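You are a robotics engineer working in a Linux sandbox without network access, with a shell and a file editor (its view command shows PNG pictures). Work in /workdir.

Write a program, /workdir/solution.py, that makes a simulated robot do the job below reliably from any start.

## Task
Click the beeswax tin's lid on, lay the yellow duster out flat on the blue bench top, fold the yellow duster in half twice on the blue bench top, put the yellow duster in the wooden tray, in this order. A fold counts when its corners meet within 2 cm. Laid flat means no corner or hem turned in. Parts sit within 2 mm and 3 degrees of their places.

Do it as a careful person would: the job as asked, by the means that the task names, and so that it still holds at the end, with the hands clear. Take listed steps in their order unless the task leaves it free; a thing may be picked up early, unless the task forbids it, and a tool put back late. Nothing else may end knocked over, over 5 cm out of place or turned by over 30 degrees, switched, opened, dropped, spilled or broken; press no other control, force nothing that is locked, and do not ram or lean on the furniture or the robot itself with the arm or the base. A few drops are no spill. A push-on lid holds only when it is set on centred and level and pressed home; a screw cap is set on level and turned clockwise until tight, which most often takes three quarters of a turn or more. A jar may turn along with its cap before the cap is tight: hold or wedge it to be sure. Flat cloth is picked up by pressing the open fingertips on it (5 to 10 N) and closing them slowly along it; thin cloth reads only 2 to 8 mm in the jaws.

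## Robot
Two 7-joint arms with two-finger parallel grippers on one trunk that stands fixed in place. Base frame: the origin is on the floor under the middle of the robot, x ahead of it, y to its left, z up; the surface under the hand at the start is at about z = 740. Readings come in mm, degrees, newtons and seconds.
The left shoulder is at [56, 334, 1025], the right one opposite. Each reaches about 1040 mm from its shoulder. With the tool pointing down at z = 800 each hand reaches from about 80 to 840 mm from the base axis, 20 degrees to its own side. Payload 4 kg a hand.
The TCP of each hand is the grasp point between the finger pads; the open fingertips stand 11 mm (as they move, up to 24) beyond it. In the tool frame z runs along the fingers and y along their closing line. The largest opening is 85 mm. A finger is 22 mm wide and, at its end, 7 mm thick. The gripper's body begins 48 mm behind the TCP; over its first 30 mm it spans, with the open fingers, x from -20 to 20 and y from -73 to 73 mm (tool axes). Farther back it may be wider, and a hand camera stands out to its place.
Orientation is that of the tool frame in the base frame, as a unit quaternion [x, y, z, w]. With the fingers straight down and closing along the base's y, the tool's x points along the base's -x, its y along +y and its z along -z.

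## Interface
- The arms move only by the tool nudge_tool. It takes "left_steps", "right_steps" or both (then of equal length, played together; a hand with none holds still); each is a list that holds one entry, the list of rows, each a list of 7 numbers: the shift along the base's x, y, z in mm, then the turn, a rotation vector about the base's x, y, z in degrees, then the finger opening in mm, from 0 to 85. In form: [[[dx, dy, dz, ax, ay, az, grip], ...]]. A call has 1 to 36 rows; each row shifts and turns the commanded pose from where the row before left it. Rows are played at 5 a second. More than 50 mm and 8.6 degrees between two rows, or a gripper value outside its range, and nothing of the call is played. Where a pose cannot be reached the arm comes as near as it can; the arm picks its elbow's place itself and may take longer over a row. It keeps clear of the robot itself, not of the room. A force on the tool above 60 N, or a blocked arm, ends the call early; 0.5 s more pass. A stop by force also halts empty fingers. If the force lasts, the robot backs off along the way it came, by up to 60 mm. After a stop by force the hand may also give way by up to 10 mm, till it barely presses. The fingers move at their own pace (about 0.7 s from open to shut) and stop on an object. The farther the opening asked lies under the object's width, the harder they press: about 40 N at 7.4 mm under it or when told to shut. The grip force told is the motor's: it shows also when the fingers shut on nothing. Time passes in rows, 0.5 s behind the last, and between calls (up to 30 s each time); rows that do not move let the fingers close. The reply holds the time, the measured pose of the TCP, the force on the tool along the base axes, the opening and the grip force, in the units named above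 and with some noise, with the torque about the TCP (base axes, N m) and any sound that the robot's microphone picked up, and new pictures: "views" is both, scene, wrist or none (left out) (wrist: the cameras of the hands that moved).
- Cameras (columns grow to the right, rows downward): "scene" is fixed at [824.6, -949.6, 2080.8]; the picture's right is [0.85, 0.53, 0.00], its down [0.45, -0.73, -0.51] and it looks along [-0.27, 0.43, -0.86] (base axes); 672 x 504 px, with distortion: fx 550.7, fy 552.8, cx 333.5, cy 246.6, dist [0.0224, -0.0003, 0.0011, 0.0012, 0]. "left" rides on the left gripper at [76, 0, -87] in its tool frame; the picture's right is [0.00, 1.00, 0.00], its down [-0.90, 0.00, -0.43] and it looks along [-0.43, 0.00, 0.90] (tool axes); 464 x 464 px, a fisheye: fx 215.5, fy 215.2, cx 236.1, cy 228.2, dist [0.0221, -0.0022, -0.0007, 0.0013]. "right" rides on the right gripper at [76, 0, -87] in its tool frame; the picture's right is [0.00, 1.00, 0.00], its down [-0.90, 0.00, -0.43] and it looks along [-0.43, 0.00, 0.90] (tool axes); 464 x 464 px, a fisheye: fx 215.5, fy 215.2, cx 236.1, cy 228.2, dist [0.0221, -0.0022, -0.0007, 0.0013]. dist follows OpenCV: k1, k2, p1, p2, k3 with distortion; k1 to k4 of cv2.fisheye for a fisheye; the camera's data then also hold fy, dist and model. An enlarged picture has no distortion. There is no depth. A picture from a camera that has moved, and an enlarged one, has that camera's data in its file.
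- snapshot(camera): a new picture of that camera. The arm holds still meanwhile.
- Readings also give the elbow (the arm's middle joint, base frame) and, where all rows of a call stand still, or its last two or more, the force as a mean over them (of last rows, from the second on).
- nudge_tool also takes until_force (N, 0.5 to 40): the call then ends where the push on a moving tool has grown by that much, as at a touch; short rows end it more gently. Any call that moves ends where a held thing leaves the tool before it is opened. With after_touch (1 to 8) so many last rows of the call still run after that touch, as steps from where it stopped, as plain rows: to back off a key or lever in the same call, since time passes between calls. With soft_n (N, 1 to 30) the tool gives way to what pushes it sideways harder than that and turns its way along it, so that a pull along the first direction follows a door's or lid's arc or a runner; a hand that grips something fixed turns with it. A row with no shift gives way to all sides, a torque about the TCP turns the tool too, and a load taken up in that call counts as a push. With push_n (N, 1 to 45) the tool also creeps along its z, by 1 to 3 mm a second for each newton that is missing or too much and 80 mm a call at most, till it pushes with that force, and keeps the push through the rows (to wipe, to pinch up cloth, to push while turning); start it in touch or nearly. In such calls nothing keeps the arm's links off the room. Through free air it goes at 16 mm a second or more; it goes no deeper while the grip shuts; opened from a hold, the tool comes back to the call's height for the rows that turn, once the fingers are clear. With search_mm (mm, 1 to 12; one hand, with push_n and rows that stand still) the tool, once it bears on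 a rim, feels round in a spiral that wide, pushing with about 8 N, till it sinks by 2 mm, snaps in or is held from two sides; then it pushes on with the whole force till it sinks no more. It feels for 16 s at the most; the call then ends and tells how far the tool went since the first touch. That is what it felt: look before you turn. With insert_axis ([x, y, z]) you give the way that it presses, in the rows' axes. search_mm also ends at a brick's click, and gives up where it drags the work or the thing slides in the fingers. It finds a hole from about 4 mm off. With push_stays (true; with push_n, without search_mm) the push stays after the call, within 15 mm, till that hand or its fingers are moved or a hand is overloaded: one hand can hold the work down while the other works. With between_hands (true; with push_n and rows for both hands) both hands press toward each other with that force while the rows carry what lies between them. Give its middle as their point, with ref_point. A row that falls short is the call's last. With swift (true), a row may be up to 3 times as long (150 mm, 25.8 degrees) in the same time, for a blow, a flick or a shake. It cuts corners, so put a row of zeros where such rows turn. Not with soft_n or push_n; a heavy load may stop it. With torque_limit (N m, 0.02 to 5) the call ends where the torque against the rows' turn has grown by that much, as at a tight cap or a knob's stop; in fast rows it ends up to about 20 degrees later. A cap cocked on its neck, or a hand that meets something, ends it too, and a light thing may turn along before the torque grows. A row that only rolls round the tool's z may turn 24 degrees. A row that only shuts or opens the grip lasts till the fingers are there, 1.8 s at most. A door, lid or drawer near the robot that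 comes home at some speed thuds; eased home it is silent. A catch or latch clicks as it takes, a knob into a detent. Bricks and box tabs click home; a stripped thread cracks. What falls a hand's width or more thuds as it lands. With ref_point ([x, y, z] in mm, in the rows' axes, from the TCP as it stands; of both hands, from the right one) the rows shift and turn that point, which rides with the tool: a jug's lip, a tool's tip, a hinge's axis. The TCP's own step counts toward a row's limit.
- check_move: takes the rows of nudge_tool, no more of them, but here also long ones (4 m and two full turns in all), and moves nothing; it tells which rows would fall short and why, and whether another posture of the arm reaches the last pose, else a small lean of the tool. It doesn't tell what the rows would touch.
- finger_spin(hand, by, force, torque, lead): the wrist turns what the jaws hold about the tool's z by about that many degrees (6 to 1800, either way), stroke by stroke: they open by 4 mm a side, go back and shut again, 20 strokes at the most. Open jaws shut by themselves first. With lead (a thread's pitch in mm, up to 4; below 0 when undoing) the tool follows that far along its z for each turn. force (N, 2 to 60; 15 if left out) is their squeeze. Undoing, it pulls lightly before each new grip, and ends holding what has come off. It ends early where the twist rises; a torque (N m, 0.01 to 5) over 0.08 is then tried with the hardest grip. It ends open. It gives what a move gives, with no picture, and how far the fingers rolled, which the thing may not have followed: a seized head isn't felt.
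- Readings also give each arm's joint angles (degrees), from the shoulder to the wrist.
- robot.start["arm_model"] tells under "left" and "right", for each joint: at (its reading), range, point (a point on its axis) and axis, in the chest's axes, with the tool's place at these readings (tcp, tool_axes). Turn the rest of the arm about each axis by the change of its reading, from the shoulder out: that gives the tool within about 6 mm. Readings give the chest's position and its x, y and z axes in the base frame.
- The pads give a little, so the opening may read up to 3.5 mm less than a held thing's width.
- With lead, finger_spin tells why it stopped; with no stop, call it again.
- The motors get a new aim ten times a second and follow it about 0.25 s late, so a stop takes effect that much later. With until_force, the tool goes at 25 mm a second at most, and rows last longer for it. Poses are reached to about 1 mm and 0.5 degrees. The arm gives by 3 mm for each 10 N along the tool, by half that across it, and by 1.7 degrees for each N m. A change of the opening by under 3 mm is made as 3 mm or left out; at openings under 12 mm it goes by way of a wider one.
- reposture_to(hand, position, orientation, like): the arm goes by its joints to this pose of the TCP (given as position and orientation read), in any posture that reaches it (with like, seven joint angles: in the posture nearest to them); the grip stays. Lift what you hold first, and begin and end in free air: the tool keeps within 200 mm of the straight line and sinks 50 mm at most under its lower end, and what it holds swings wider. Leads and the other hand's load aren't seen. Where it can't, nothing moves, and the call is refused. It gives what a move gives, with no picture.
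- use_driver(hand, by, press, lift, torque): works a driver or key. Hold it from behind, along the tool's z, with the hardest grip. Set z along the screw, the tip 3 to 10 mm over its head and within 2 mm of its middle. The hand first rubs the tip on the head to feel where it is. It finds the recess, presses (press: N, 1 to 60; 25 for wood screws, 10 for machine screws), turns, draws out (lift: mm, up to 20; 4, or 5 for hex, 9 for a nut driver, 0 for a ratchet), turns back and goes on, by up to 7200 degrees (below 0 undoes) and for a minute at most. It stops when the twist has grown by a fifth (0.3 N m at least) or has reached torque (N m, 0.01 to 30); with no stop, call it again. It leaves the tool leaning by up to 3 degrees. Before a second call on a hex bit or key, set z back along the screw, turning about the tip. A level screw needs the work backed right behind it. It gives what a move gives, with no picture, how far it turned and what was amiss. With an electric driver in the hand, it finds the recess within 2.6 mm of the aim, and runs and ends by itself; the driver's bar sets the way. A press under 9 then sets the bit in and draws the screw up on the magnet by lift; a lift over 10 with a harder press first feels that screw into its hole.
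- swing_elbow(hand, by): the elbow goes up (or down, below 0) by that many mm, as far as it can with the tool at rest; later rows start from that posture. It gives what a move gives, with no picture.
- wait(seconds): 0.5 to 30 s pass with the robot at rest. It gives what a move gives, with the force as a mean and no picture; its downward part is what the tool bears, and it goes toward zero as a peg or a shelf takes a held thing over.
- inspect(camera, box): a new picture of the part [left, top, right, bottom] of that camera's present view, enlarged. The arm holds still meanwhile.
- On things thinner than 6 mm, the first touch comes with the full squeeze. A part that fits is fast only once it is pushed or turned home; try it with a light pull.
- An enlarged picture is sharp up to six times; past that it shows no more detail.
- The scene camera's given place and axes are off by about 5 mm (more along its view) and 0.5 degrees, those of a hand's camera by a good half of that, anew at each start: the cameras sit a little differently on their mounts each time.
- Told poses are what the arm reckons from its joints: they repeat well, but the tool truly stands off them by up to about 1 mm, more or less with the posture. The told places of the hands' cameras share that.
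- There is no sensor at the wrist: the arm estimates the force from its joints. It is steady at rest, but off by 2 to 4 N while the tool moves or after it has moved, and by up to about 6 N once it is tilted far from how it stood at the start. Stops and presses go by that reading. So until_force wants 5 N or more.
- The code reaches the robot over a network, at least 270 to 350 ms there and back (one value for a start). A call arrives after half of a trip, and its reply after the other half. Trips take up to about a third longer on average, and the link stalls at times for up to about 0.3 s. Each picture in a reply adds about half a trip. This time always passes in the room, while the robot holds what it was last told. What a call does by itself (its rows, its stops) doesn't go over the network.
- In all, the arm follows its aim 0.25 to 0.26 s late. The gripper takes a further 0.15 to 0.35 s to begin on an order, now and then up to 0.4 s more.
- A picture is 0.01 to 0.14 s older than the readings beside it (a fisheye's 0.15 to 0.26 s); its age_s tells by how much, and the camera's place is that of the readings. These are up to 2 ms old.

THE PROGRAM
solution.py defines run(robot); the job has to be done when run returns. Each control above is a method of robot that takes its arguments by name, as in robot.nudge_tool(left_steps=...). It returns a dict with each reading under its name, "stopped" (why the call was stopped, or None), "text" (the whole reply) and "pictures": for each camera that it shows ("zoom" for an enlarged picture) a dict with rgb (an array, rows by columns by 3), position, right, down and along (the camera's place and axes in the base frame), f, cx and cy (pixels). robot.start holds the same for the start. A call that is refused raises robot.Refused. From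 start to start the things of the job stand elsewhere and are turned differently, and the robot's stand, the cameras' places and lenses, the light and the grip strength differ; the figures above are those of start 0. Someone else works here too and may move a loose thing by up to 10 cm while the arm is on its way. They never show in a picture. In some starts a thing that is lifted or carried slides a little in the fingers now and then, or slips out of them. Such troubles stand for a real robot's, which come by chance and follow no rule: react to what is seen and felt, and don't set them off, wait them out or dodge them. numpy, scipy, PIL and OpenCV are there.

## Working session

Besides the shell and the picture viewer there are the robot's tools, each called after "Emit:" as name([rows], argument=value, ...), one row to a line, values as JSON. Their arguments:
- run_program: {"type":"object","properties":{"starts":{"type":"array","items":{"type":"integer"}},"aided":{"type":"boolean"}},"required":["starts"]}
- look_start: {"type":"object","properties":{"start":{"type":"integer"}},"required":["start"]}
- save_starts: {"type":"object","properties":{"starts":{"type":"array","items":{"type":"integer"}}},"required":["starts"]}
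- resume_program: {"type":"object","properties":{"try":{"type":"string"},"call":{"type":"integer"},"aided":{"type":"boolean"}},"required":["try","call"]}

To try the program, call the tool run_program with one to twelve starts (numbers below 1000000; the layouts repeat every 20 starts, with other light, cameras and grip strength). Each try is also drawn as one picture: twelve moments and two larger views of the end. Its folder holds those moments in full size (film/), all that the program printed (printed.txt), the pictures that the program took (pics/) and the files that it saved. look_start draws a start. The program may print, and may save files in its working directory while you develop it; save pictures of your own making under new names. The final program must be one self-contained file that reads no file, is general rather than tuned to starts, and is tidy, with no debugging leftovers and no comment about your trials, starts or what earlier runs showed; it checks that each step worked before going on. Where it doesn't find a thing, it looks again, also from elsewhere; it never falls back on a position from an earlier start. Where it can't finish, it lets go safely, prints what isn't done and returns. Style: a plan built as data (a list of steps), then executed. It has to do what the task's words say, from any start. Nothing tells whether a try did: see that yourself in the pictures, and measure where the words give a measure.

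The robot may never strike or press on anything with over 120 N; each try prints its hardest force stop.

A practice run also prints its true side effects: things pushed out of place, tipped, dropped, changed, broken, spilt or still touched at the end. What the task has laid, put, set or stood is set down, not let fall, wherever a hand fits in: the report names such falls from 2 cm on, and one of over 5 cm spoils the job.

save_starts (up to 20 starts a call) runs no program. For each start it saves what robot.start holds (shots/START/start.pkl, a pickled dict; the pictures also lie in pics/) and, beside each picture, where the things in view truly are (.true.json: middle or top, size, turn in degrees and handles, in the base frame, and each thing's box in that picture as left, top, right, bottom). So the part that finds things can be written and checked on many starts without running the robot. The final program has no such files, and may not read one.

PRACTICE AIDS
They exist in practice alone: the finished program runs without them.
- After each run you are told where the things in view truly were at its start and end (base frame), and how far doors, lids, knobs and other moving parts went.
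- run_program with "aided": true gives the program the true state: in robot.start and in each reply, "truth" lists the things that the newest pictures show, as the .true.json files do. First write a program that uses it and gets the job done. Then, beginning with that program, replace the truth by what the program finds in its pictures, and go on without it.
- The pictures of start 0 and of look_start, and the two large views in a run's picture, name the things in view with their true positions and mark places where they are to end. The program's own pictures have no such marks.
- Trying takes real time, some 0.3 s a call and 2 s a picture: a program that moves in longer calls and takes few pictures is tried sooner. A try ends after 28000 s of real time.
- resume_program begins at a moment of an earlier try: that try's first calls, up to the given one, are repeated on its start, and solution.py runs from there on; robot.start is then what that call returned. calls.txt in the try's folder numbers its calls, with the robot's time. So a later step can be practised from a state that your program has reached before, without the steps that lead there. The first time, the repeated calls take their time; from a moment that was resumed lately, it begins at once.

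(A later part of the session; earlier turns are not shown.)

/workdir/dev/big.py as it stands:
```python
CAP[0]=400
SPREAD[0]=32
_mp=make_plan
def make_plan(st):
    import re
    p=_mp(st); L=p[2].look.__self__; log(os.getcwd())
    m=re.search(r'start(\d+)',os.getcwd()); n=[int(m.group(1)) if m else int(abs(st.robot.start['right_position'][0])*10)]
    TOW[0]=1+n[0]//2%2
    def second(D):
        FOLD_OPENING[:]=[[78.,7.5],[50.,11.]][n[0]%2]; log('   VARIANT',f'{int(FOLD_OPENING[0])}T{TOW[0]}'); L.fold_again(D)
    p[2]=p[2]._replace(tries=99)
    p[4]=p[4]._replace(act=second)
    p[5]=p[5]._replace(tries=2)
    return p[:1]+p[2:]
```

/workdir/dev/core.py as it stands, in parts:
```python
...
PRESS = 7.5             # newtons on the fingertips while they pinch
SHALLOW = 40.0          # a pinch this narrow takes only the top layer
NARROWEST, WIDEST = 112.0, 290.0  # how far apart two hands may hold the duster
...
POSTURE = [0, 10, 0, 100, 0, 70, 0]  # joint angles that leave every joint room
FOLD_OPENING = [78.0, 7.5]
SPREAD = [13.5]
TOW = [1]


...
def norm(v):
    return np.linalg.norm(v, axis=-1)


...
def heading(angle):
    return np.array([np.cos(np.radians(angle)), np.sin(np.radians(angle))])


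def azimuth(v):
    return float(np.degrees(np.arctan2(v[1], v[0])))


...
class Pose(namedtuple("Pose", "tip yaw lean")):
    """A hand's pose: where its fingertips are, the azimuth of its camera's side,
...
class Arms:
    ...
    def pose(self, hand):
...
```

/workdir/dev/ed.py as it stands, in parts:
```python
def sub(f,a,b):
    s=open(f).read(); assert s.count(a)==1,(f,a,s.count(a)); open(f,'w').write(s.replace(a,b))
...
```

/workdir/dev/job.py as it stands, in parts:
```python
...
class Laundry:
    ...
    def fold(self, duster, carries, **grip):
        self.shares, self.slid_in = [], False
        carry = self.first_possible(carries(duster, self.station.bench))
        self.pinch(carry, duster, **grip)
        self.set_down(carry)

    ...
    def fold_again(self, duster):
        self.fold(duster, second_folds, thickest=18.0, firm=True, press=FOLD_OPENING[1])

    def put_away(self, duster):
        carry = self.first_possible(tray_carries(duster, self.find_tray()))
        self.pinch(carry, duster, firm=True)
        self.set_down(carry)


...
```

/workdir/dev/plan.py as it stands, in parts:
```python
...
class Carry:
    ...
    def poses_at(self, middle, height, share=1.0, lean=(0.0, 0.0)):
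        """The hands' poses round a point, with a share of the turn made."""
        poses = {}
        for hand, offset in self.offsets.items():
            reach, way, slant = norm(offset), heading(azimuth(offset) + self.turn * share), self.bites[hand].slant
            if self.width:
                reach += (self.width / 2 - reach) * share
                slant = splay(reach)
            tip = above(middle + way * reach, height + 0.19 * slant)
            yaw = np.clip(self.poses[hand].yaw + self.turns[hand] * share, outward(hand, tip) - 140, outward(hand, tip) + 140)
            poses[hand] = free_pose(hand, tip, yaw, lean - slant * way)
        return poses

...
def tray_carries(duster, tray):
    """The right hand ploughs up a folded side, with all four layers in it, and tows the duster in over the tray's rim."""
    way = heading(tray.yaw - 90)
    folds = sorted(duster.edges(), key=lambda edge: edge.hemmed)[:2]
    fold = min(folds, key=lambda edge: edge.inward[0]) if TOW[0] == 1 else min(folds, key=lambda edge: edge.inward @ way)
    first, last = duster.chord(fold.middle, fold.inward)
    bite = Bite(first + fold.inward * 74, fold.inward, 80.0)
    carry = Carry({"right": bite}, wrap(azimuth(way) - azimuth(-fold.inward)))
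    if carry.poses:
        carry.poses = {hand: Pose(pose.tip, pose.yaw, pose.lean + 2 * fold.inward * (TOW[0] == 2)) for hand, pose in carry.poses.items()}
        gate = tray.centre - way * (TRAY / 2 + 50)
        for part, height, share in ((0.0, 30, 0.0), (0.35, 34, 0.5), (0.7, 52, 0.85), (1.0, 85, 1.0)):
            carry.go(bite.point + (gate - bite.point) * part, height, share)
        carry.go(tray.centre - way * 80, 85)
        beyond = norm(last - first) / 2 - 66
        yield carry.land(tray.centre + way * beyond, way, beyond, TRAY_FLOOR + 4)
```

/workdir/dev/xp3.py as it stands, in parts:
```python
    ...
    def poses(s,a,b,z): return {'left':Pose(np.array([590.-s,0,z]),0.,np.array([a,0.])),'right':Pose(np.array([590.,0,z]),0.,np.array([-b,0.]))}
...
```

```bash
cd /workdir/dev; mkdir -p old7; cp core.py see.py plan.py job.py dbg.py big.py old7/; cat ed.py mk.sh mock.py; cat > e3.py <<'E'
from ed import *
sub('core.py','''FOLD_OPENING = [78.0, 7.5]
SPREAD = [13.5]
TOW = [1]
''','''SPREAD = [13.5]
''')
sub('plan.py','''            reach, way, slant = norm(offset), heading(azimuth(offset) + self.turn * share), self.bites[hand].slant
''','''            slant = self.bites[hand].slant
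            reach, way = norm(offset) + CREEP * slant, heading(azimuth(offset) + self.turn * share)
''')
sub('core.py','''SHALLOW = 40.0 ''','''CREEP = 0.13            # slack that slanting fingers leave between two hands, for each degree
SHALLOW = 40.0 ''')
sub('plan.py','FOLD_OPENING[0]','78.0')
sub('plan.py','''    fold = min(folds, key=lambda edge: edge.inward[0]) if TOW[0] == 1 else min(folds, key=lambda edge: edge.inward @ way)
''','''    fold = min(folds, key=lambda edge: edge.inward[0])
''')
sub('plan.py','''        carry.poses = {hand: Pose(pose.tip, pose.yaw, pose.lean + 2 * fold.inward * (TOW[0] == 2)) for hand, pose in carry.poses.items()}
''','')
sub('plan.py','norm(last - first) / 2 - 66','norm(last - first) / 2 - 54')
sub('job.py',', firm=True, press=FOLD_OPENING[1])',', firm=True)')
E
python3 e3.py; grep -n "press" job.py
```

```text
def sub(f,a,b):
    s=open(f).read(); assert s.count(a)==1,(f,a,s.count(a)); open(f,'w').write(s.replace(a,b))
def between(f,a,b,new):
    s=open(f).read(); i=s.index(a); j=s.index(b,i) if b else len(s); open(f,'w').write(s[:i]+new+s[j:])
#!/bin/bash
cd /workdir/dev; cat "$@" > ../solution.py
from ld import *
class Fake:
    class Refused(Exception): pass
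    def __init__(s,pic):
        s.pic=pic; s.start={'time':0}; s.p={}; s.g={}; s.n=0
        for h in HANDS: q=parked(h); s.p[h]=[q.tcp(),q.rotation()]; s.g[h]=85
        s.start=s.rep()
    def rep(s,**k):
        r={'stopped':None,'text':'','time':s.n*.2,'pictures':{'left':s.pic,'right':s.pic,'zoom':s.pic}}
        for h in HANDS: r.update({h+'_position':s.p[h][0].copy(),h+'_orientation':s.p[h][1].as_quat(),h+'_finger_gap':max(s.g[h],2.4),h+'_grip_force':20,h+'_joint angles':[0]*7})
        return r
    def nudge_tool(s,**k):
        for h in HANDS:
            for r in k.get(h+'_steps',[[]])[0]:
                assert k.get('swift') or norm(r[:3])<=50 and norm(r[3:6])<=8.6,r
                assert not(k.get('swift') and 'push_n' in k)
                s.p[h]=[s.p[h][0]+r[:3],Rotation.from_rotvec(r[3:6],degrees=True)*s.p[h][1]]; s.g[h]=r[6]
        s.n+=len(next(v for a,v in k.items() if 'steps' in a)[0])+5
        if V: print('    ',*[f'{h} {s.p[h][0]} g{s.g[h]:.0f}' for h in HANDS],{a:v for a,v in k.items() if 'steps' not in a})
        return s.rep()
    def check_move(s,**k):
        assert all(len(v[0])<=36 for v in k.values()); return s.rep()
    def snapshot(s,**k): return s.rep()
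V=1
def go(spec,act):
    f=files(spec)[0]; D,B,T=ld(f); R=Fake(D.view._src[0][0] if hasattr(D.view,'_src') else pickle.load(open(f,'rb'))[0][0][0]); st=Station(R); st.bench=B; L=Laundry(st)
    t=T['duster tray']; L.tray=Tray(np.array(t['top'][:2]),t['yaw']+90,1); L.find_tray=lambda:L.tray; L.has_moved=lambda *a:False
    fp=L.first_possible
    def show(cs):
        c=fp(cs); L.c=c; return c
    L.first_possible=show
    print('==',spec,act,B.front,L.tray.centre); getattr(L,act)(D); print('  time',R.n*.2)
    for ps in [L.c.poses]+L.c.route: print('  ',*[f'{h} {p.tip} y{p.yaw:.0f} l{p.lean} o{overreach(h,p.tip,p.lean):.0f}' for h,p in ps.items()])
if __name__=='__main__':
    V=0
    go('043_start13:15','spread'); go('043_start0:6','fold_once'); go('043_start0:7','fold_again'); go('043_start19:12','fold_again'); go('043_start1:8','fold_again'); go('042_start1:20','put_away'); go('042_start13:15','put_away')
155:    def press_home(self, place):
183:        top = self.press_home(lid)
214:            with contextlib.suppress(Setback):
270:    def press_on(self, carry, duster, press=PRESS):
280:        station.stay(poses, 5, push_n=press)
284:    def pinch(self, carry, duster, thickest=26.0, firm=False, press=PRESS):
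288:        self.press_on(carry, duster, press)
292:                      for hand, bite in bites.items()}, push_n=press)
294:            station.stay(bites, 4, push_n=press)
295:        station.play({hand: [[0, 0, 4 + 0.3 * press, 0, 0, 0, 0], [0] * 7] for hand in bites})
367:        self.press_on(carry, duster)
451:            with contextlib.suppress(Setback, robot.Refused):
458:    with contextlib.suppress(Setback, robot.Refused):
```

```bash
cd /workdir/dev; ls; wc -l core.py see.py plan.py job.py draw.py dbg.py big.py; cat mk.sh; cat job.py
```

```text
big.py
brief.py
colors.py
core.py
d.png
dbg.py
draw.py
e1.py
e2.py
e3.py
ed.py
f.sh
heaps.py
job.py
kin.py
lb.sh
ld.py
lg.sh
lg2.sh
log.txt
looks.py
mk.sh
mock.py
multi.py
old
old2
old3
old4
old5
old6
old7
pic.py
plan.py
res.py
s.png
s1.png
s2.png
scene0.png
scene12.png
scene18.png
scene6.png
see.py
sh.py
sheet.py
show.py
sj.py
sm.py
st.py
t1.py
t10.py
t11.py
t12.py
t13.py
t14.py
t15.py
t16.py
t17.py
t18.py
t19.py
t2.py
t3.py
t4.py
t5.py
t6.py
t7.py
t8.py
t9.py
tv.py
v025
xp.py
xp2.py
xp3.py
  295 core.py
  387 see.py
  247 plan.py
  460 job.py
   11 draw.py
  104 dbg.py
   14 big.py
 1518 total
#!/bin/bash
cd /workdir/dev; cat "$@" > ../solution.py
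# ---------------------------------------------------------------- the robot at its bench

class Station(Arms):
    """The arms with their cameras, and what these have seen of the bench."""

    def __init__(self, robot):
        super().__init__(robot)
        self.bench = None
        self.camera_error = {}

    def corrected(self, hand, picture):
        error = self.pose(hand).rotation().apply(self.camera_error.get(hand, np.zeros(3)))
        return dict(picture, position=picture["position"] - error)

    def snapshot(self, hand):
        return self.corrected(hand, self.call("snapshot", camera=hand)["pictures"][hand])

    def enlarge(self, hand, picture, points):
        pixels = project(picture, points)
        middle, half = (pixels.max(axis=0) + pixels.min(axis=0)) / 2, np.ptp(pixels, axis=0).max() / 2 + 2
        box = np.clip([*(middle - half), *(middle + half)], 0, len(picture["rgb"]) - 1)
        return self.corrected(hand, self.call("inspect", camera=hand, box=[int(edge) for edge in box])["pictures"]["zoom"])

    def view_from(self, hand, pose):
        """A picture from a pose, with the other hand out of the way."""
        self.move({hand: [pose], other(hand): [parked(other(hand))]}, 300, 16)
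        return self.snapshot(hand)

    def reposture(self, hand, pose):
        self.call("reposture_to", hand=hand, position=pose.tcp().tolist(), orientation=pose.rotation().as_quat().tolist(), like=POSTURE)

    def unwind(self):
        """Bring back an arm whose joints have crept towards their ends."""
        for hand in HANDS:
            first, _, third = self.state[hand + "_joint angles"][:3]
            if abs(first) > 100 or abs(third) > 65:
                self.move({hand: [parked(hand)] for hand in HANDS}, 300, 16)
                self.reposture(hand, parked(hand))

    def overview(self, hand, place):
        self.opening[hand] = 85.0
        self.unwind()
        picture = self.view_from(hand, look_pose(hand, place, 300.0))
        self.bench.update(picture)
        return picture

    def survey(self, _):
        """Bring both arms to a posture with room for the wrists, and map the bench."""
        for hand, y in (("left", 380.0), ("right", -300.0)):
            self.reposture(hand, Pose(np.array([350.0, y, 1010.0]), 0.0, np.zeros(2)))
        self.bench = Bench([self.snapshot(hand) for hand in HANDS])
        self.overview("right", self.bench.spot(280, 0))

    def calibrate(self, hand, place, height, locate):
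        """Find how a camera sits on its mount: its error turns with the hand, while a thing stays put."""
        if hand in self.camera_error:
            return
        axes, places = [], []
        for turn in (85, 0, -85):
            places.append(locate(self.view_from(hand, look_pose(hand, place, height, [turn]))))
            axes.append(np.c_[np.eye(2), self.pose(hand).rotation().as_matrix()[:2, :2]])
        solution = np.linalg.lstsq(np.vstack(axes), np.ravel(places), rcond=None)[0]
        if abs(np.vstack(axes) @ solution - np.ravel(places)).max() > 1.5:
            raise Setback("something moved while the camera was being checked")
        self.camera_error[hand] = np.r_[solution[2:], 0.0]

    def make_safe(self):
        """Set down whatever is held, on the bench, and lift the open hands."""
        holding = [hand for hand in HANDS if self.opening[hand] < self.gap(hand) - 1.5]
        if holding and max(self.height(hand) for hand in holding) > 20:
            now = {hand: self.pose(hand) for hand in holding}
            middle = np.mean([pose.tip[:2] for pose in now.values()], axis=0)
            spots = middle + np.mgrid[-400:401:20, -400:401:20].reshape(2, -1).T
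            spot = min(spots, key=lambda spot: norm(spot - middle) + 20 * sum(
                max(70 - self.bench.clearance(pose.tip[:2] + spot - middle), 0) for pose in now.values()))
            now = {hand: pose.shifted(np.r_[spot - middle, max(BENCH + 45 - pose.tip[2], 0)]) for hand, pose in now.items()}
            self.play(self.rows({hand: [pose] for hand, pose in now.items()}, 120.0, 8.0))
            self.lower({hand: free_pose(hand, above(pose.tip, 0), pose.yaw) for hand, pose in now.items()})
        for hand in holding:
            self.stay([hand], 1, min(self.gap(hand) + 25, 85.0))
        low = [hand for hand in HANDS if self.height(hand) < 120]
        if low:
            self.lift(low, 110)


class Tin:
    """The beeswax tin and its lid; the left hand's work."""

    HAND = "left"

    def __init__(self, station):
        self.station = station
        self.shut = False

    def look(self):
        """The places of the tin and the lid, unless the tin is shut."""
        station, found = self.station, {}
        for back, aside in ((140, 330), (200, 160), (140, 470), (330, 330), (200, -100)):
            if self.shut or len(found) == 2:
                return found
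            spot = station.bench.spot(back, aside)
            for disc in find_discs(station.overview(self.HAND, spot), station.bench, spot, (LID + TIN) / 2, 420.0):
                found.setdefault("lid" if disc.lettered else "tin", disc.place)
        return found

    def middle(self, picture, near, height):
        box = [above(near + heading(angle) * 38, height) for angle in range(0, 360, 45)]
        return disc_middle(self.station.enlarge(self.HAND, picture, np.array(box)), near, height)

    def pick_out(self, picture, near, height, lettered):
        for disc in find_discs(picture, self.station.bench, near, height, 160.0):
            if disc.lettered == lettered:
                return disc.place
        raise Setback("the tin or its lid is not where it was seen")

    def sight(self, place, height, lettered):
        """The exact middle of the lid or the tin, seen from close above, and the picture."""
        for _ in range(4):
            picture = self.station.view_from(self.HAND, look_pose(self.HAND, place, height + 15))
            place, aimed = self.pick_out(picture, place, height, lettered), place
            if norm(place - aimed) < 5:
                return self.middle(picture, place, height), picture
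        raise Setback("the tin or its lid does not stay put")

    def upright(self, place, height):
        return Pose(above(place, height), self.station.pose(self.HAND).yaw, np.zeros(2))

    def seat(self, picture):
        """Where the lid seems to sit in the jaws, in the hand's own axes."""
        pose = self.station.pose(self.HAND)
        offset = self.middle(picture, pose.tip[:2], pose.tip[2] - BENCH + LID + 1) - pose.tip[:2]
        return pose.rotation().inv().apply(np.r_[offset, 0.0])

    def take_lid(self, place, top):
        station, hand = self.station, self.HAND
        station.opening[hand] = 78.0
        station.move({hand: [self.upright(place, top + 15)]})
        station.lower({hand: self.upright(place, top - LID - 1)})
        if station.height(hand) > top - LID + 1:
            raise Setback("the fingers met something on their way to the lid")
        station.stay([hand], 2, 50.0)
        if not 55 < station.gap(hand) < 64:
            raise Setback("the jaws missed the lid")

    def set_lid(self, place):
        station, hand = self.station, self.HAND
        station.sounds = ""
        station.move({hand: [self.upright(place, TIN + 14)]})
        station.move({hand: [self.upright(place, TIN + 7)]}, 60)
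        station.lower({hand: self.upright(place, TIN - 14)}, 6.0)
        station.stay([hand], 8, push_n=20)
        station.stay([hand], 1, 74.0)
        station.lift([hand], 35)

    def press_home(self, place):
        """Press the lid's middle with the shut fingertips; returns how high its top then is."""
        station, hand = self.station, self.HAND
        station.opening[hand] = 0.0
        station.move({hand: [self.upright(station.pose(hand).tip, 52), self.upright(place, 52)]}, 60)
        station.lower({hand: self.upright(place, SHUT_TIN - 5)}, 6.0)
        station.stay([hand], 10, push_n=36)
        top = station.height(hand)
        station.lift([hand], 35)
        station.opening[hand] = 85.0
        return top

    def close(self, found):
        station, hand = self.station, self.HAND
        if "lid" not in found:
            raise Setback("the lid is nowhere to be seen")
        if "tin" in found:
            station.calibrate(hand, found["lid"], 120.0, lambda picture: self.middle(
                picture, self.pick_out(picture, found["lid"], LID, True), LID))
            self.take_lid(self.sight(found["lid"], LID, True)[0], LID)
            seat = self.seat(station.snapshot(hand))
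            station.lift([hand], 40)
            tin, picture = self.sight(found["tin"], TIN, False)
            if norm(self.seat(picture) - seat) > 4 or station.gap(hand) < 55:
                raise Setback("the lid slid in the jaws")
            self.set_lid(tin)
            found["lid"] = tin
        lid = self.sight(found["lid"], SHUT_TIN + 4, True)[0]
        top = self.press_home(lid)
        if -2 < top - SHUT_TIN < (1.8 if "snap" in station.sounds else 0.9):
            self.shut, station.bench.tin = True, lid
        elif top > SHUT_TIN:
            self.take_lid(self.sight(lid, top, True)[0], top)
            station.lift([hand], 15)
            raise Setback("the lid did not go home")


class Laundry:
    """The duster, from its heap to the tray."""

    def __init__(self, station):
        self.station = station
        self.place = None       # where the duster was last seen or laid
        self.seen = None        # how it looked, as long as it has not been touched since
        self.picture = None     # the whole picture that showed it
        self.tray = None
        self.used = []          # places where it has just been held
        self.shares = []        # how open it was before each move towards flat
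        self.slid_in = False    # whether the last move slid it in from over the front edge
        self.chance = np.random.default_rng(0)

    # -------- looking

    def search(self):
        bench = self.station.bench
        spots = [bench.spot(back, aside) for back, aside in ((150, 0), (330, 0), (200, -330), (200, 330), (40, 0))]
        for spot in spots if self.place is None else [self.place] + spots:
            hand = "left" if spot[1] > -240 else "right"
            picture = self.station.overview(hand, spot)
            with contextlib.suppress(Setback):
                return hand, spot, picture, Duster(TopView([picture], spot - 450, spot + 450, 2.0), bench)
        raise Lost("the duster is nowhere to be seen")

    def look(self):
        """The duster as it lies now, seen from straight above."""
        station = self.station
        if self.seen is not None:
            return self.seen
        for _ in range(3):
            hand, spot, picture, rough = self.search()
            self.place = (rough.outline.min(axis=0) + rough.outline.max(axis=0)) / 2
            if norm(self.place - spot) < 80:
                break
        count = 1 if np.ptp(rough.outline, axis=0).max() < 260 else 4
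        spots = rough.view.points[rough.view.grown(rough.mask, 16)]
        sector = (np.degrees(np.arctan2(*(spots - self.place).T[::-1])) - station.pose(hand).yaw) % 360 * count // 360
        pictures = [station.enlarge(hand, picture, np.c_[part, np.full(len(part), BENCH)])
                    for part in (spots[sector == index] for index in range(count)) if len(part) > 50]
        self.picture = picture
        self.seen = Duster(TopView([picture] + pictures, spots.min(axis=0) - 35, spots.max(axis=0) + 35), station.bench)
        return self.seen

    def has_moved(self, duster, hand):
        """Whether a hand that hovers over the duster sees it lie otherwise than it was seen."""
        before = duster.view
        now = TopView([self.station.snapshot(hand)], before.low, before.points[-1, -1] + before.step / 2, before.step)
        near = now.seen & (norm(now.points - now.eye[:2]) < 170)
        gone = now.blue & before.grown(duster.mask, -12)
        come = now.yellow & before.blue & ~before.grown(duster.mask, 30)
        return (near & (gone | come)).sum() * now.step ** 2 > 500

    def find_tray(self):
        station = self.station
        spots = [station.bench.spot(back, aside) for back, aside in ((150, -390), (250, -300), (150, -480))]
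        for spot in spots if self.tray is None else [self.tray.centre] + spots:
            tray = find_tray(station.overview("right", spot), spot)
            if tray.match > 0.55:
                self.tray = tray
                return tray
        raise Setback("the tray is nowhere to be seen")

    def is_put_away(self, duster):
        tray = find_tray(self.picture, duster.centre)
        return tray.match > 0.45 and duster.lies_in(tray) and duster.folded_twice()

    # -------- handling

    def first_possible(self, carries):
        self.seen = None
        for carry in itertools.islice(carries, 14):
            route = [{hand: pose.shifted(UP * 90) for hand, pose in carry.poses.items()}, carry.poses, *carry.route]
            if self.station.can_move({hand: [poses.get(hand, parked(hand)) for poses in route] for hand in HANDS}):
                return carry
        raise Setback("the hands cannot get at the duster")

    def press_on(self, carry, duster, press=PRESS):
        """Bring the open fingertips down on the duster, making sure that it still lies as it was seen."""
        station, poses = self.station, carry.poses
        station.opening.update({hand: bite.opening for hand, bite in carry.bites.items()})
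        paths = {hand: [poses[hand].shifted(UP * by) if hand in poses else parked(hand) for by in (90, 36)] for hand in HANDS}
        station.move(paths, [300, 200], 16)
        if duster.area > 0.6 * DUSTER ** 2 or duster.is_packet():
            if any(self.has_moved(duster, hand) for hand in poses):
                raise Setback("the duster has been moved")
        station.lower(poses, 10.0)
        station.stay(poses, 5, push_n=press)
        if max(station.height(hand) for hand in poses) > 22:
            raise Setback("something hard lies under the fingers")

    def pinch(self, carry, duster, thickest=26.0, firm=False, press=PRESS):
        """Press the open fingertips on the cloth and close them along it. Jaws that have stopped early
        shut once more, just clear of the bench."""
        station, bites = self.station, carry.bites
        self.press_on(carry, duster, press)
        station.opening.update(dict.fromkeys(bites, 0.0))
        station.play({hand: [[*(bite.way * bite.opening * bite.lead * share), 0.1 * sway, 0, 0, 0, 0]
                             for share, sway in ((0.35, 1), (0.35, -1), (0.2, 1), (0.08, -1), (0.02, 1), (0, -1))]
                      for hand, bite in bites.items()}, push_n=press)
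        if max(station.gap(hand) for hand in bites) > 20:
            station.stay(bites, 4, push_n=press)
        station.play({hand: [[0, 0, 4 + 0.3 * press, 0, 0, 0, 0], [0] * 7] for hand in bites})
        for _ in range(2):
            weak = [hand for hand in bites if station.squeeze(hand) < max(8, 0.8 * station.strongest * firm)]
            if weak:
                station.opening.update({hand: max(station.gap(hand) + 0.5, 4.0) for hand in weak})
                station.stay(weak)
                station.stay(weak, 1, 0.0)
        if not all(1.0 < station.gap(hand) < thickest for hand in bites):
            station.opening.update({hand: station.gap(hand) + 25 for hand in bites})
            station.stay(bites)
            raise Setback("the pinch did not take the cloth well")

    def follow(self, route):
        """Carry cloth along a route. If a hand loses its hold, the rest is set down without leaving the bench."""
        station, lead = self.station, next(iter(route[0]))
        for _ in range(5):
            if min(station.gap(hand) for hand in route[0]) < 1.0:
                route = [poses for poses in route[:-1] if poses[lead].tip[0] > station.bench.front + 40] + route[-1:]
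            corners = [station.pose(lead).tip] + [poses[lead].tip for poses in route]
            reply = station.play(station.rows({hand: [poses[hand] for poses in route] for hand in route[0]}, 180.0, 12.0))
            if "left the tool" not in (reply["stopped"] or ""):
                break
            here = station.pose(lead).tip
            route = route[np.argmin([norm(here - a) + norm(here - b) - norm(a - b) for a, b in zip(corners, corners[1:])]):]
        if reply["stopped"]:
            raise Setback(reply["stopped"])

    def stretch(self, carry):
        """Draw the hands apart until the cloth between them is taut; returns whether it became so."""
        station = self.station
        carry.width = WIDEST
        station.play(station.rows({hand: [pose] for hand, pose in carry.poses_at(*carry.hung).items()}, 12.0, 8.0), until_force=6.0)
        width = norm(station.pose("left").tip - station.pose("right").tip)
        carry.width = max(width - 10, NARROWEST)
        return width < WIDEST - 4

    def set_down(self, carry):
        """Follow the route, then open the fingers and draw them off forward, so that the ridge between them lies down."""
        station = self.station
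        self.place, self.used = carry.goal, [pose.tip[:2] for pose in carry.route[-1].values()]
        self.follow(carry.route)
        station.opening.update({hand: station.gap(hand) + 20 for hand in carry.bites})
        station.stay(carry.bites)
        station.move({hand: [station.pose(hand).shifted(np.r_[carry.ahead * 34, 10])] for hand in carry.bites}, 80)
        station.lift(carry.bites)

    # -------- the steps

    def spreading_carries(self, duster, y):
        """Carries that open the duster further, the most promising first. The longer it has not opened, the more they vary."""
        bench, share = self.station.bench, duster.area / DUSTER ** 2
        self.shares.append(share)
        gains = np.diff(np.maximum.accumulate(self.shares), prepend=0) > 0.03
        stale = len(gains) - 1 - np.flatnonzero(gains)[-1]
        tips = list(tip_bites(duster, bench, self.used, SHALLOW if stale % 2 else 46.0))
        pairs = []
        for promise, bites, width in [*hem_pairs(duster, bench), *tip_pairs(duster, tips)] if share > 0.33 else []:
            if self.slid_in and min(norm(bite.point - duster.worst_corner()) for bite in bites) < 120:
                promise += 220 * (width > WHOLE_HEM)
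            pairs.append((promise + 12 * min(stale, 4) * self.chance.normal(), bites, width))
        for promise, bites, width in sorted(pairs, key=lambda pair: -pair[0])[:7]:
            if promise > 110 + 15 * (stale % 4) * (share < 0.75):
                yield from hang_carries(bench, y, bites, width, share > NEARLY_OPEN)
        flip = share > 0.4 and duster.inner_hem.sum() < 250
        singles = sorted(itertools.chain(*tips), key=lambda entry: -entry[0] - 0.4 * norm(entry[1].point - duster.centre))
        middle = duster.view.points[ndimage.maximum_position(duster.depth)]
        for bite in [bite for _, bite in singles[:4]] + [Bite(middle, heading(90), 44.0, 0.0)]:
            yield from single_carries(bench, bite, flip)

    def slide_in(self, duster):
        station = self.station
        carry = self.first_possible(draw_in(duster, station.bench))
        self.press_on(carry, duster)
        self.place, self.slid_in = carry.goal, True
        paths = {hand: [station.pose(hand).shifted(pose.tip - carry.poses[hand].tip)] for hand, pose in carry.route[0].items()}
        station.play(station.rows(paths, 60.0, 8.0), push_n=5)
        station.lift(carry.bites)

    def spread(self, duster):
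        """One move towards a flat duster."""
        bench, y = self.station.bench, lane(self.station.bench)
        if duster.overhangs(bench) and not self.slid_in:
            return self.slide_in(duster)
        carry = self.first_possible(self.spreading_carries(duster, y))
        self.used += [bite.point for bite in carry.bites.values()]
        self.slid_in = False
        self.pinch(carry, duster)
        if len(carry.bites) == 2:
            self.follow(carry.route)
            taut = self.stretch(carry) if carry.width < WIDEST - 25 else carry.width < WIDEST + 8
            square = taut and carry.width > WHOLE_HEM and duster.area > NEARLY_OPEN * DUSTER ** 2
            carry.route = [carry.poses_at(*carry.hung)]
            (lay_forward if square else lay_back)(carry, bench, y)
        self.set_down(carry)

    def fold(self, duster, carries, **grip):
        self.shares, self.slid_in = [], False
        carry = self.first_possible(carries(duster, self.station.bench))
        self.pinch(carry, duster, **grip)
        self.set_down(carry)

    def fold_once(self, duster):
        self.fold(duster, first_folds, thickest=8.0)

    def fold_again(self, duster):
        self.fold(duster, second_folds, thickest=18.0, firm=True)

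    def put_away(self, duster):
        carry = self.first_possible(tray_carries(duster, self.find_tray()))
        self.pinch(carry, duster, firm=True)
        self.set_down(carry)


# ---------------------------------------------------------------- the plan

Step = namedtuple("Step", "goal look done ready act tries")


def make_plan(station):
    """Each step looks; if it is done the next follows, if it cannot begin the one before is taken up again."""
    tin, laundry = Tin(station), Laundry(station)

    def always(_):
        return True

    return [
        Step("find the bench", lambda: station.bench, bool, always, station.survey, 3),
        Step("click the tin's lid on", tin.look, lambda _: tin.shut, always, tin.close, 8),
        Step("lay the duster out flat", laundry.look, Duster.lies_flat, always, laundry.spread, 30),
        Step("fold the duster in half", laundry.look, Duster.folded_once, Duster.lies_flat, laundry.fold_once, 8),
        Step("fold the duster in half again", laundry.look, Duster.folded_twice, Duster.folded_once, laundry.fold_again, 8),
        Step("put the duster in the tray", laundry.look, laundry.is_put_away, Duster.folded_twice, laundry.put_away, 6),
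    ]


def run(robot):
    station = Station(robot)
    plan = make_plan(station)
    tries = [0] * len(plan)
    index = 0
    while index < len(plan):
        step = plan[index]
        try:
            sight = step.look()
            if step.done(sight):
                index += 1
            elif not step.ready(sight):
                index -= 1
            elif tries[index] >= step.tries:
                break
            else:
                step.act(sight)
                tries[index] += 1
        except (Setback, robot.Refused) as trouble:
            print(f"{step.goal}: {trouble}")
            tries[index] += 1
            with contextlib.suppress(Setback, robot.Refused):
                station.make_safe()
            if tries[index] > step.tries:
                break
        except Lost as trouble:
            print(f"{step.goal}: {trouble}")
            break
    with contextlib.suppress(Setback, robot.Refused):
        station.move({hand: [parked(hand)] for hand in HANDS})
    print("Not done: " + "; ".join(step.goal for step in plan[index:]) if plan[index:] else "Done.")
```

```bash
cd /workdir/dev; cat big.py; cat dbg.py; cat draw.py
```

```text
CAP[0]=400
SPREAD[0]=32
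_mp=make_plan
def make_plan(st):
    import re
    p=_mp(st); L=p[2].look.__self__; log(os.getcwd())
    m=re.search(r'start(\d+)',os.getcwd()); n=[int(m.group(1)) if m else int(abs(st.robot.start['right_position'][0])*10)]
    TOW[0]=1+n[0]//2%2
    def second(D):
        FOLD_OPENING[:]=[[78.,7.5],[50.,11.]][n[0]%2]; log('   VARIANT',f'{int(FOLD_OPENING[0])}T{TOW[0]}'); L.fold_again(D)
    p[2]=p[2]._replace(tries=99)
    p[4]=p[4]._replace(act=second)
    p[5]=p[5]._replace(tries=2)
    return p[:1]+p[2:]


# ======== development only
import os, pickle, time, inspect as _insp, traceback
np.set_printoptions(precision=1, suppress=True, linewidth=200)
LOG=open('log.txt','w'); TRUTH={}; COUNT=[0,0]; LAST={}
def log(*a): print(*a,file=LOG,flush=True)
def cloth():
    t=TRUTH.get('yellow duster')
    if t and 'own_corners' in t:
        c=np.array(t['own_corners']); d=[int(round(norm(c[i]-c[j]))) for i,j in ((0,1),(1,2),(2,3),(3,0),(0,2),(1,3))]
        log('   cloth',c.astype(int).tolist(),'top',t['top_z'],'open',t['lies_open'],'DIST',d)
_call=Arms.call
def _logged(self,control,**kw):
    for t in self.state.get('truth') or []: TRUTH.setdefault(t['name'],t)
    who=next((f.function for f in _insp.stack(0)[1:] if f.function not in ('call','play','move','stay','can_move','lower','lift','<lambda>','<listcomp>','<dictcomp>')),'')
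    COUNT[1]+=1
    rep=_call(self,control,**kw); L=self.state
    for t in rep.get('truth') or []: TRUTH[t['name']]=t
    if control=='check_move': log('   check:',' | '.join(l[:200] for l in rep['text'].split('\n') if not l.startswith(('left_','right_','chest','time'))))
    elif control in ('snapshot','inspect'): LAST[control]=next(iter(rep['pictures'].values()))
    else:
        log(f"[{who}] t={L['time']} #{COUNT[1]} real={time.time()%10000:.0f}",*[f"{h[0]}:{L[h+'_position']} F{L[h+'_force']} T{L[h+'_ft_torque']} g{L[h+'_finger_gap']}/{L[h+'_grip_force']}" for h in HANDS],*[np.round(L[h+'_joint angles']).astype(int) for h in HANDS])
        for l in rep.get('text','').split('\n'):
            if not l.startswith(('left_','right_','chest','time')) and l.strip() and 'allow a turn' not in l: log('     >',l[:260])
    return rep
Arms.call=_logged
def frame(im,size=560):
    k=min(1,size/max(im.shape[:2])); im=cv2.resize(im,None,fx=k,fy=k); o=np.zeros((size,size,3),np.uint8); o[:im.shape[0],:im.shape[1]]=im; return o
def hook(cls,name,after=None,before=None):
    f=getattr(cls,name)
    def g(self,*a,**k):
        if before:
            try: before(self,*a,**k)
            except Exception: log(traceback.format_exc())
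        r=f(self,*a,**k)
        if after:
            try: after(self,r,*a,**k)
            except Exception: log(traceback.format_exc())
        return r
    setattr(cls,name,g)
_tv=TopView.__init__
def _tvi(self,pictures,*a,**k): _tv(self,pictures,*a,**k); self._src=(pictures,a,k)
TopView.__init__=_tvi
def _look(self,D):
    if D is LAST.get('D'): return
    LAST['D']=D; c=D.corners(); COUNT[0]+=1; LAST['n']=f'x{COUNT[0]:03d}_look'
    log('   SEEN %s #%d area %.2f hemmed %.2f flaps %s flat %d once %d twice %d'%(LAST['n'],COUNT[1],D.area/DUSTER**2,D.hemmed.mean(),[int(norm(a-b)) for a,b in D.flaps()],D.lies_flat(),D.folded_once(),D.folded_twice()),norm(c-np.roll(c,1,0)),c.ravel()); cloth()
    if D.area<0.33*DUSTER**2: log('   SPREAD %.0f'%min(D.corner_spread(),999))
    b=self.station.bench
    pickle.dump((D.view._src,dict(front=b.front,ends=b.ends,tin=b.tin,bare=b.bare,distances=b.distances),dict(TRUTH)),open(LAST['n']+'.pkl','wb'))
    cv2.imwrite(LAST['n']+'.png',frame(draw(D))[...,::-1])
hook(Laundry,'look',_look)
def _carry(self,c,_):
    log('   CARRY',LAST.get('kind'),'turn %.0f width %.0f'%(c.turn,c.width or 0),*[f'{h} bite {b.point} az {azimuth(b.way):.0f} yaw {c.poses[h].yaw:.0f} lean {c.poses[h].lean} -> {c.route[-1][h].tip} yaw {c.route[-1][h].yaw:.0f};' for h,b in c.bites.items()])
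    cv2.imwrite(LAST['n']+'.png',frame(draw(LAST['D'],[(b.span()[0],b.span()[-1]) for b in c.bites.values()]))[...,::-1])
    LAST['carry']=c
hook(Laundry,'first_possible',_carry)
SPY=[False,0]
def spy(L,tag):
    if not SPY[0]: return
    st=L.station; c=LAST['carry']; m=np.mean([st.pose(h).tip for h in c.bites],axis=0); m[2]=(m[2]+BENCH)/2
    u=project(st.robot.start['pictures']['scene'] if 'scene' in st.robot.start['pictures'] else SCENE[0],m); w=75 if max(norm(o) for o in c.offsets.values())>100 else 55
    box=[int(v) for v in np.clip([u[0]-w,u[1]-w*.75,u[0]+w,u[1]+w*.75],0,[671,503,671,503])]
    im=st.call('inspect',camera='scene',box=box)['pictures']['zoom']['rgb']; SPY[1]+=1
    cv2.imwrite(f"{LAST['n'][:4]}_s{SPY[1]:02d}_{tag}.jpg",im[...,::-1]); log('   SPY',tag); cloth()
SCENE=[]
def wrist(L):
    if LAST.get('kind')=='fold_again':
        st=L.station; pickle.dump(({h:st.snapshot(h) for h in HANDS},{h:tuple(st.pose(h)) for h in HANDS},dict(TRUTH)),open(LAST['n'][:4]+'_wrist.pk','wb'))
hook(Laundry,'pinch',lambda s,r,*a,**k: (spy(s,'pinch'),wrist(s)))
hook(Laundry,'follow',lambda s,r,*a: spy(s,'landed'))
for name in ('fold_once','fold_again','put_away','spread','slide_in'):
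    hook(Laundry,name,None,lambda s,*a,name=name: (SPY.__setitem__(0,name in SPIED),LAST.__setitem__('kind',name)))
SPIED=['fold_again','put_away']
hook(Laundry,'stretch',lambda s,r,c: log('   STRETCH taut',r,'width %.0f'%c.width))
hook(Laundry,'set_down',None,lambda s,c,*a: log('   LAY','forward' if c.ahead[0]<-.99 and len(c.bites)==2 else 'other'))
hook(Station,'reposture',lambda s,r,h,p: log('   REPOSTURE',h))
hook(Laundry,'has_moved',lambda s,r,*a: log('   MOVED?',r))
hook(Laundry,'find_tray',lambda s,r: log('   TRAY',r,TRUTH.get('duster tray')))
hook(Laundry,'is_put_away',lambda s,r,D: log('   IN TRAY',r))
def tt(n): return (TRUTH.get(n) or {}).get('centre'),(TRUTH.get(n) or {}).get('tilt')
hook(Tin,'look',lambda s,r: log('   TINLOOK',r,'true',tt('beeswax tin'),tt('beeswax lid')))
hook(Tin,'sight',lambda s,r,p,h,l: log('   SIGHT lettered',l,r[0],'true',tt('beeswax lid' if l else 'beeswax tin')))
hook(Tin,'seat',lambda s,r,p: log('   SEAT',r))
hook(Tin,'press_home',lambda s,r,p: log('   TOP',r))
hook(Station,'calibrate',lambda s,r,h,*a: log('   CALIB',h,s.camera_error.get(h)))
hook(Station,'survey',lambda s,r,_: log('   BENCH',s.bench.front,s.bench.ends,TRUTH.get('blue bench top')))
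hook(Station,'make_safe',None,lambda s: log('   SETBACK',traceback.format_exc().strip().split('\n')[-1]))
class Cap(Exception): pass
CAP=[1e9]
_run=run
def _capped(self):
    if self.station.state['time']>CAP[0]: raise Cap()
def caphook(name):
    f=getattr(Laundry,name)
    def g(self,*a,**k): _capped(self); return f(self,*a,**k)
    setattr(Laundry,name,g)
caphook('spread')
hook(Laundry,'put_away',lambda s,r,D: spy(s,'end'))
def run(robot):
    try: _run(robot)
    except Cap: print('CAP')
    except Exception: print(traceback.format_exc()); log(traceback.format_exc())
def draw(D,marks=()):
    v=D.view; im=v.rgb.copy(); px=lambda p:tuple(int(a) for a in np.round((np.asarray(p)[:2]-v.low)/v.step))
    im[D.seams&~D.red]=(255,0,255)
    for h in D.hems():
        r=h.points; n=np.array([across(unit(b-a)) for a,b in zip(r[:-1],r[1:])])*-6
        cv2.polylines(im,[np.array([px(p) for p in r[1:]+n])],False,(255,255,255),2)
    for p,l in D.hem_corners: cv2.line(im,px(p),px(p-heading(l.mean())*20),(0,255,0),3)
    for p,q in marks: cv2.line(im,px(p),px(q),(0,0,0),2); cv2.circle(im,px(q),5,(0,0,0),2)
    im=np.ascontiguousarray(im.transpose(1,0,2)[::-1,::-1])
    c=D.corners(); cv2.putText(im,f'{D.area/DUSTER**2:.2f} {D.hemmed.mean():.2f} {D.lies_flat():d}{D.folded_once():d}{D.folded_twice():d} '+' '.join(f'{a:.0f}' for a in norm(c-np.roll(c,1,0))),(5,im.shape[0]-8),0,0.7,(255,255,255),2)
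    return im
```

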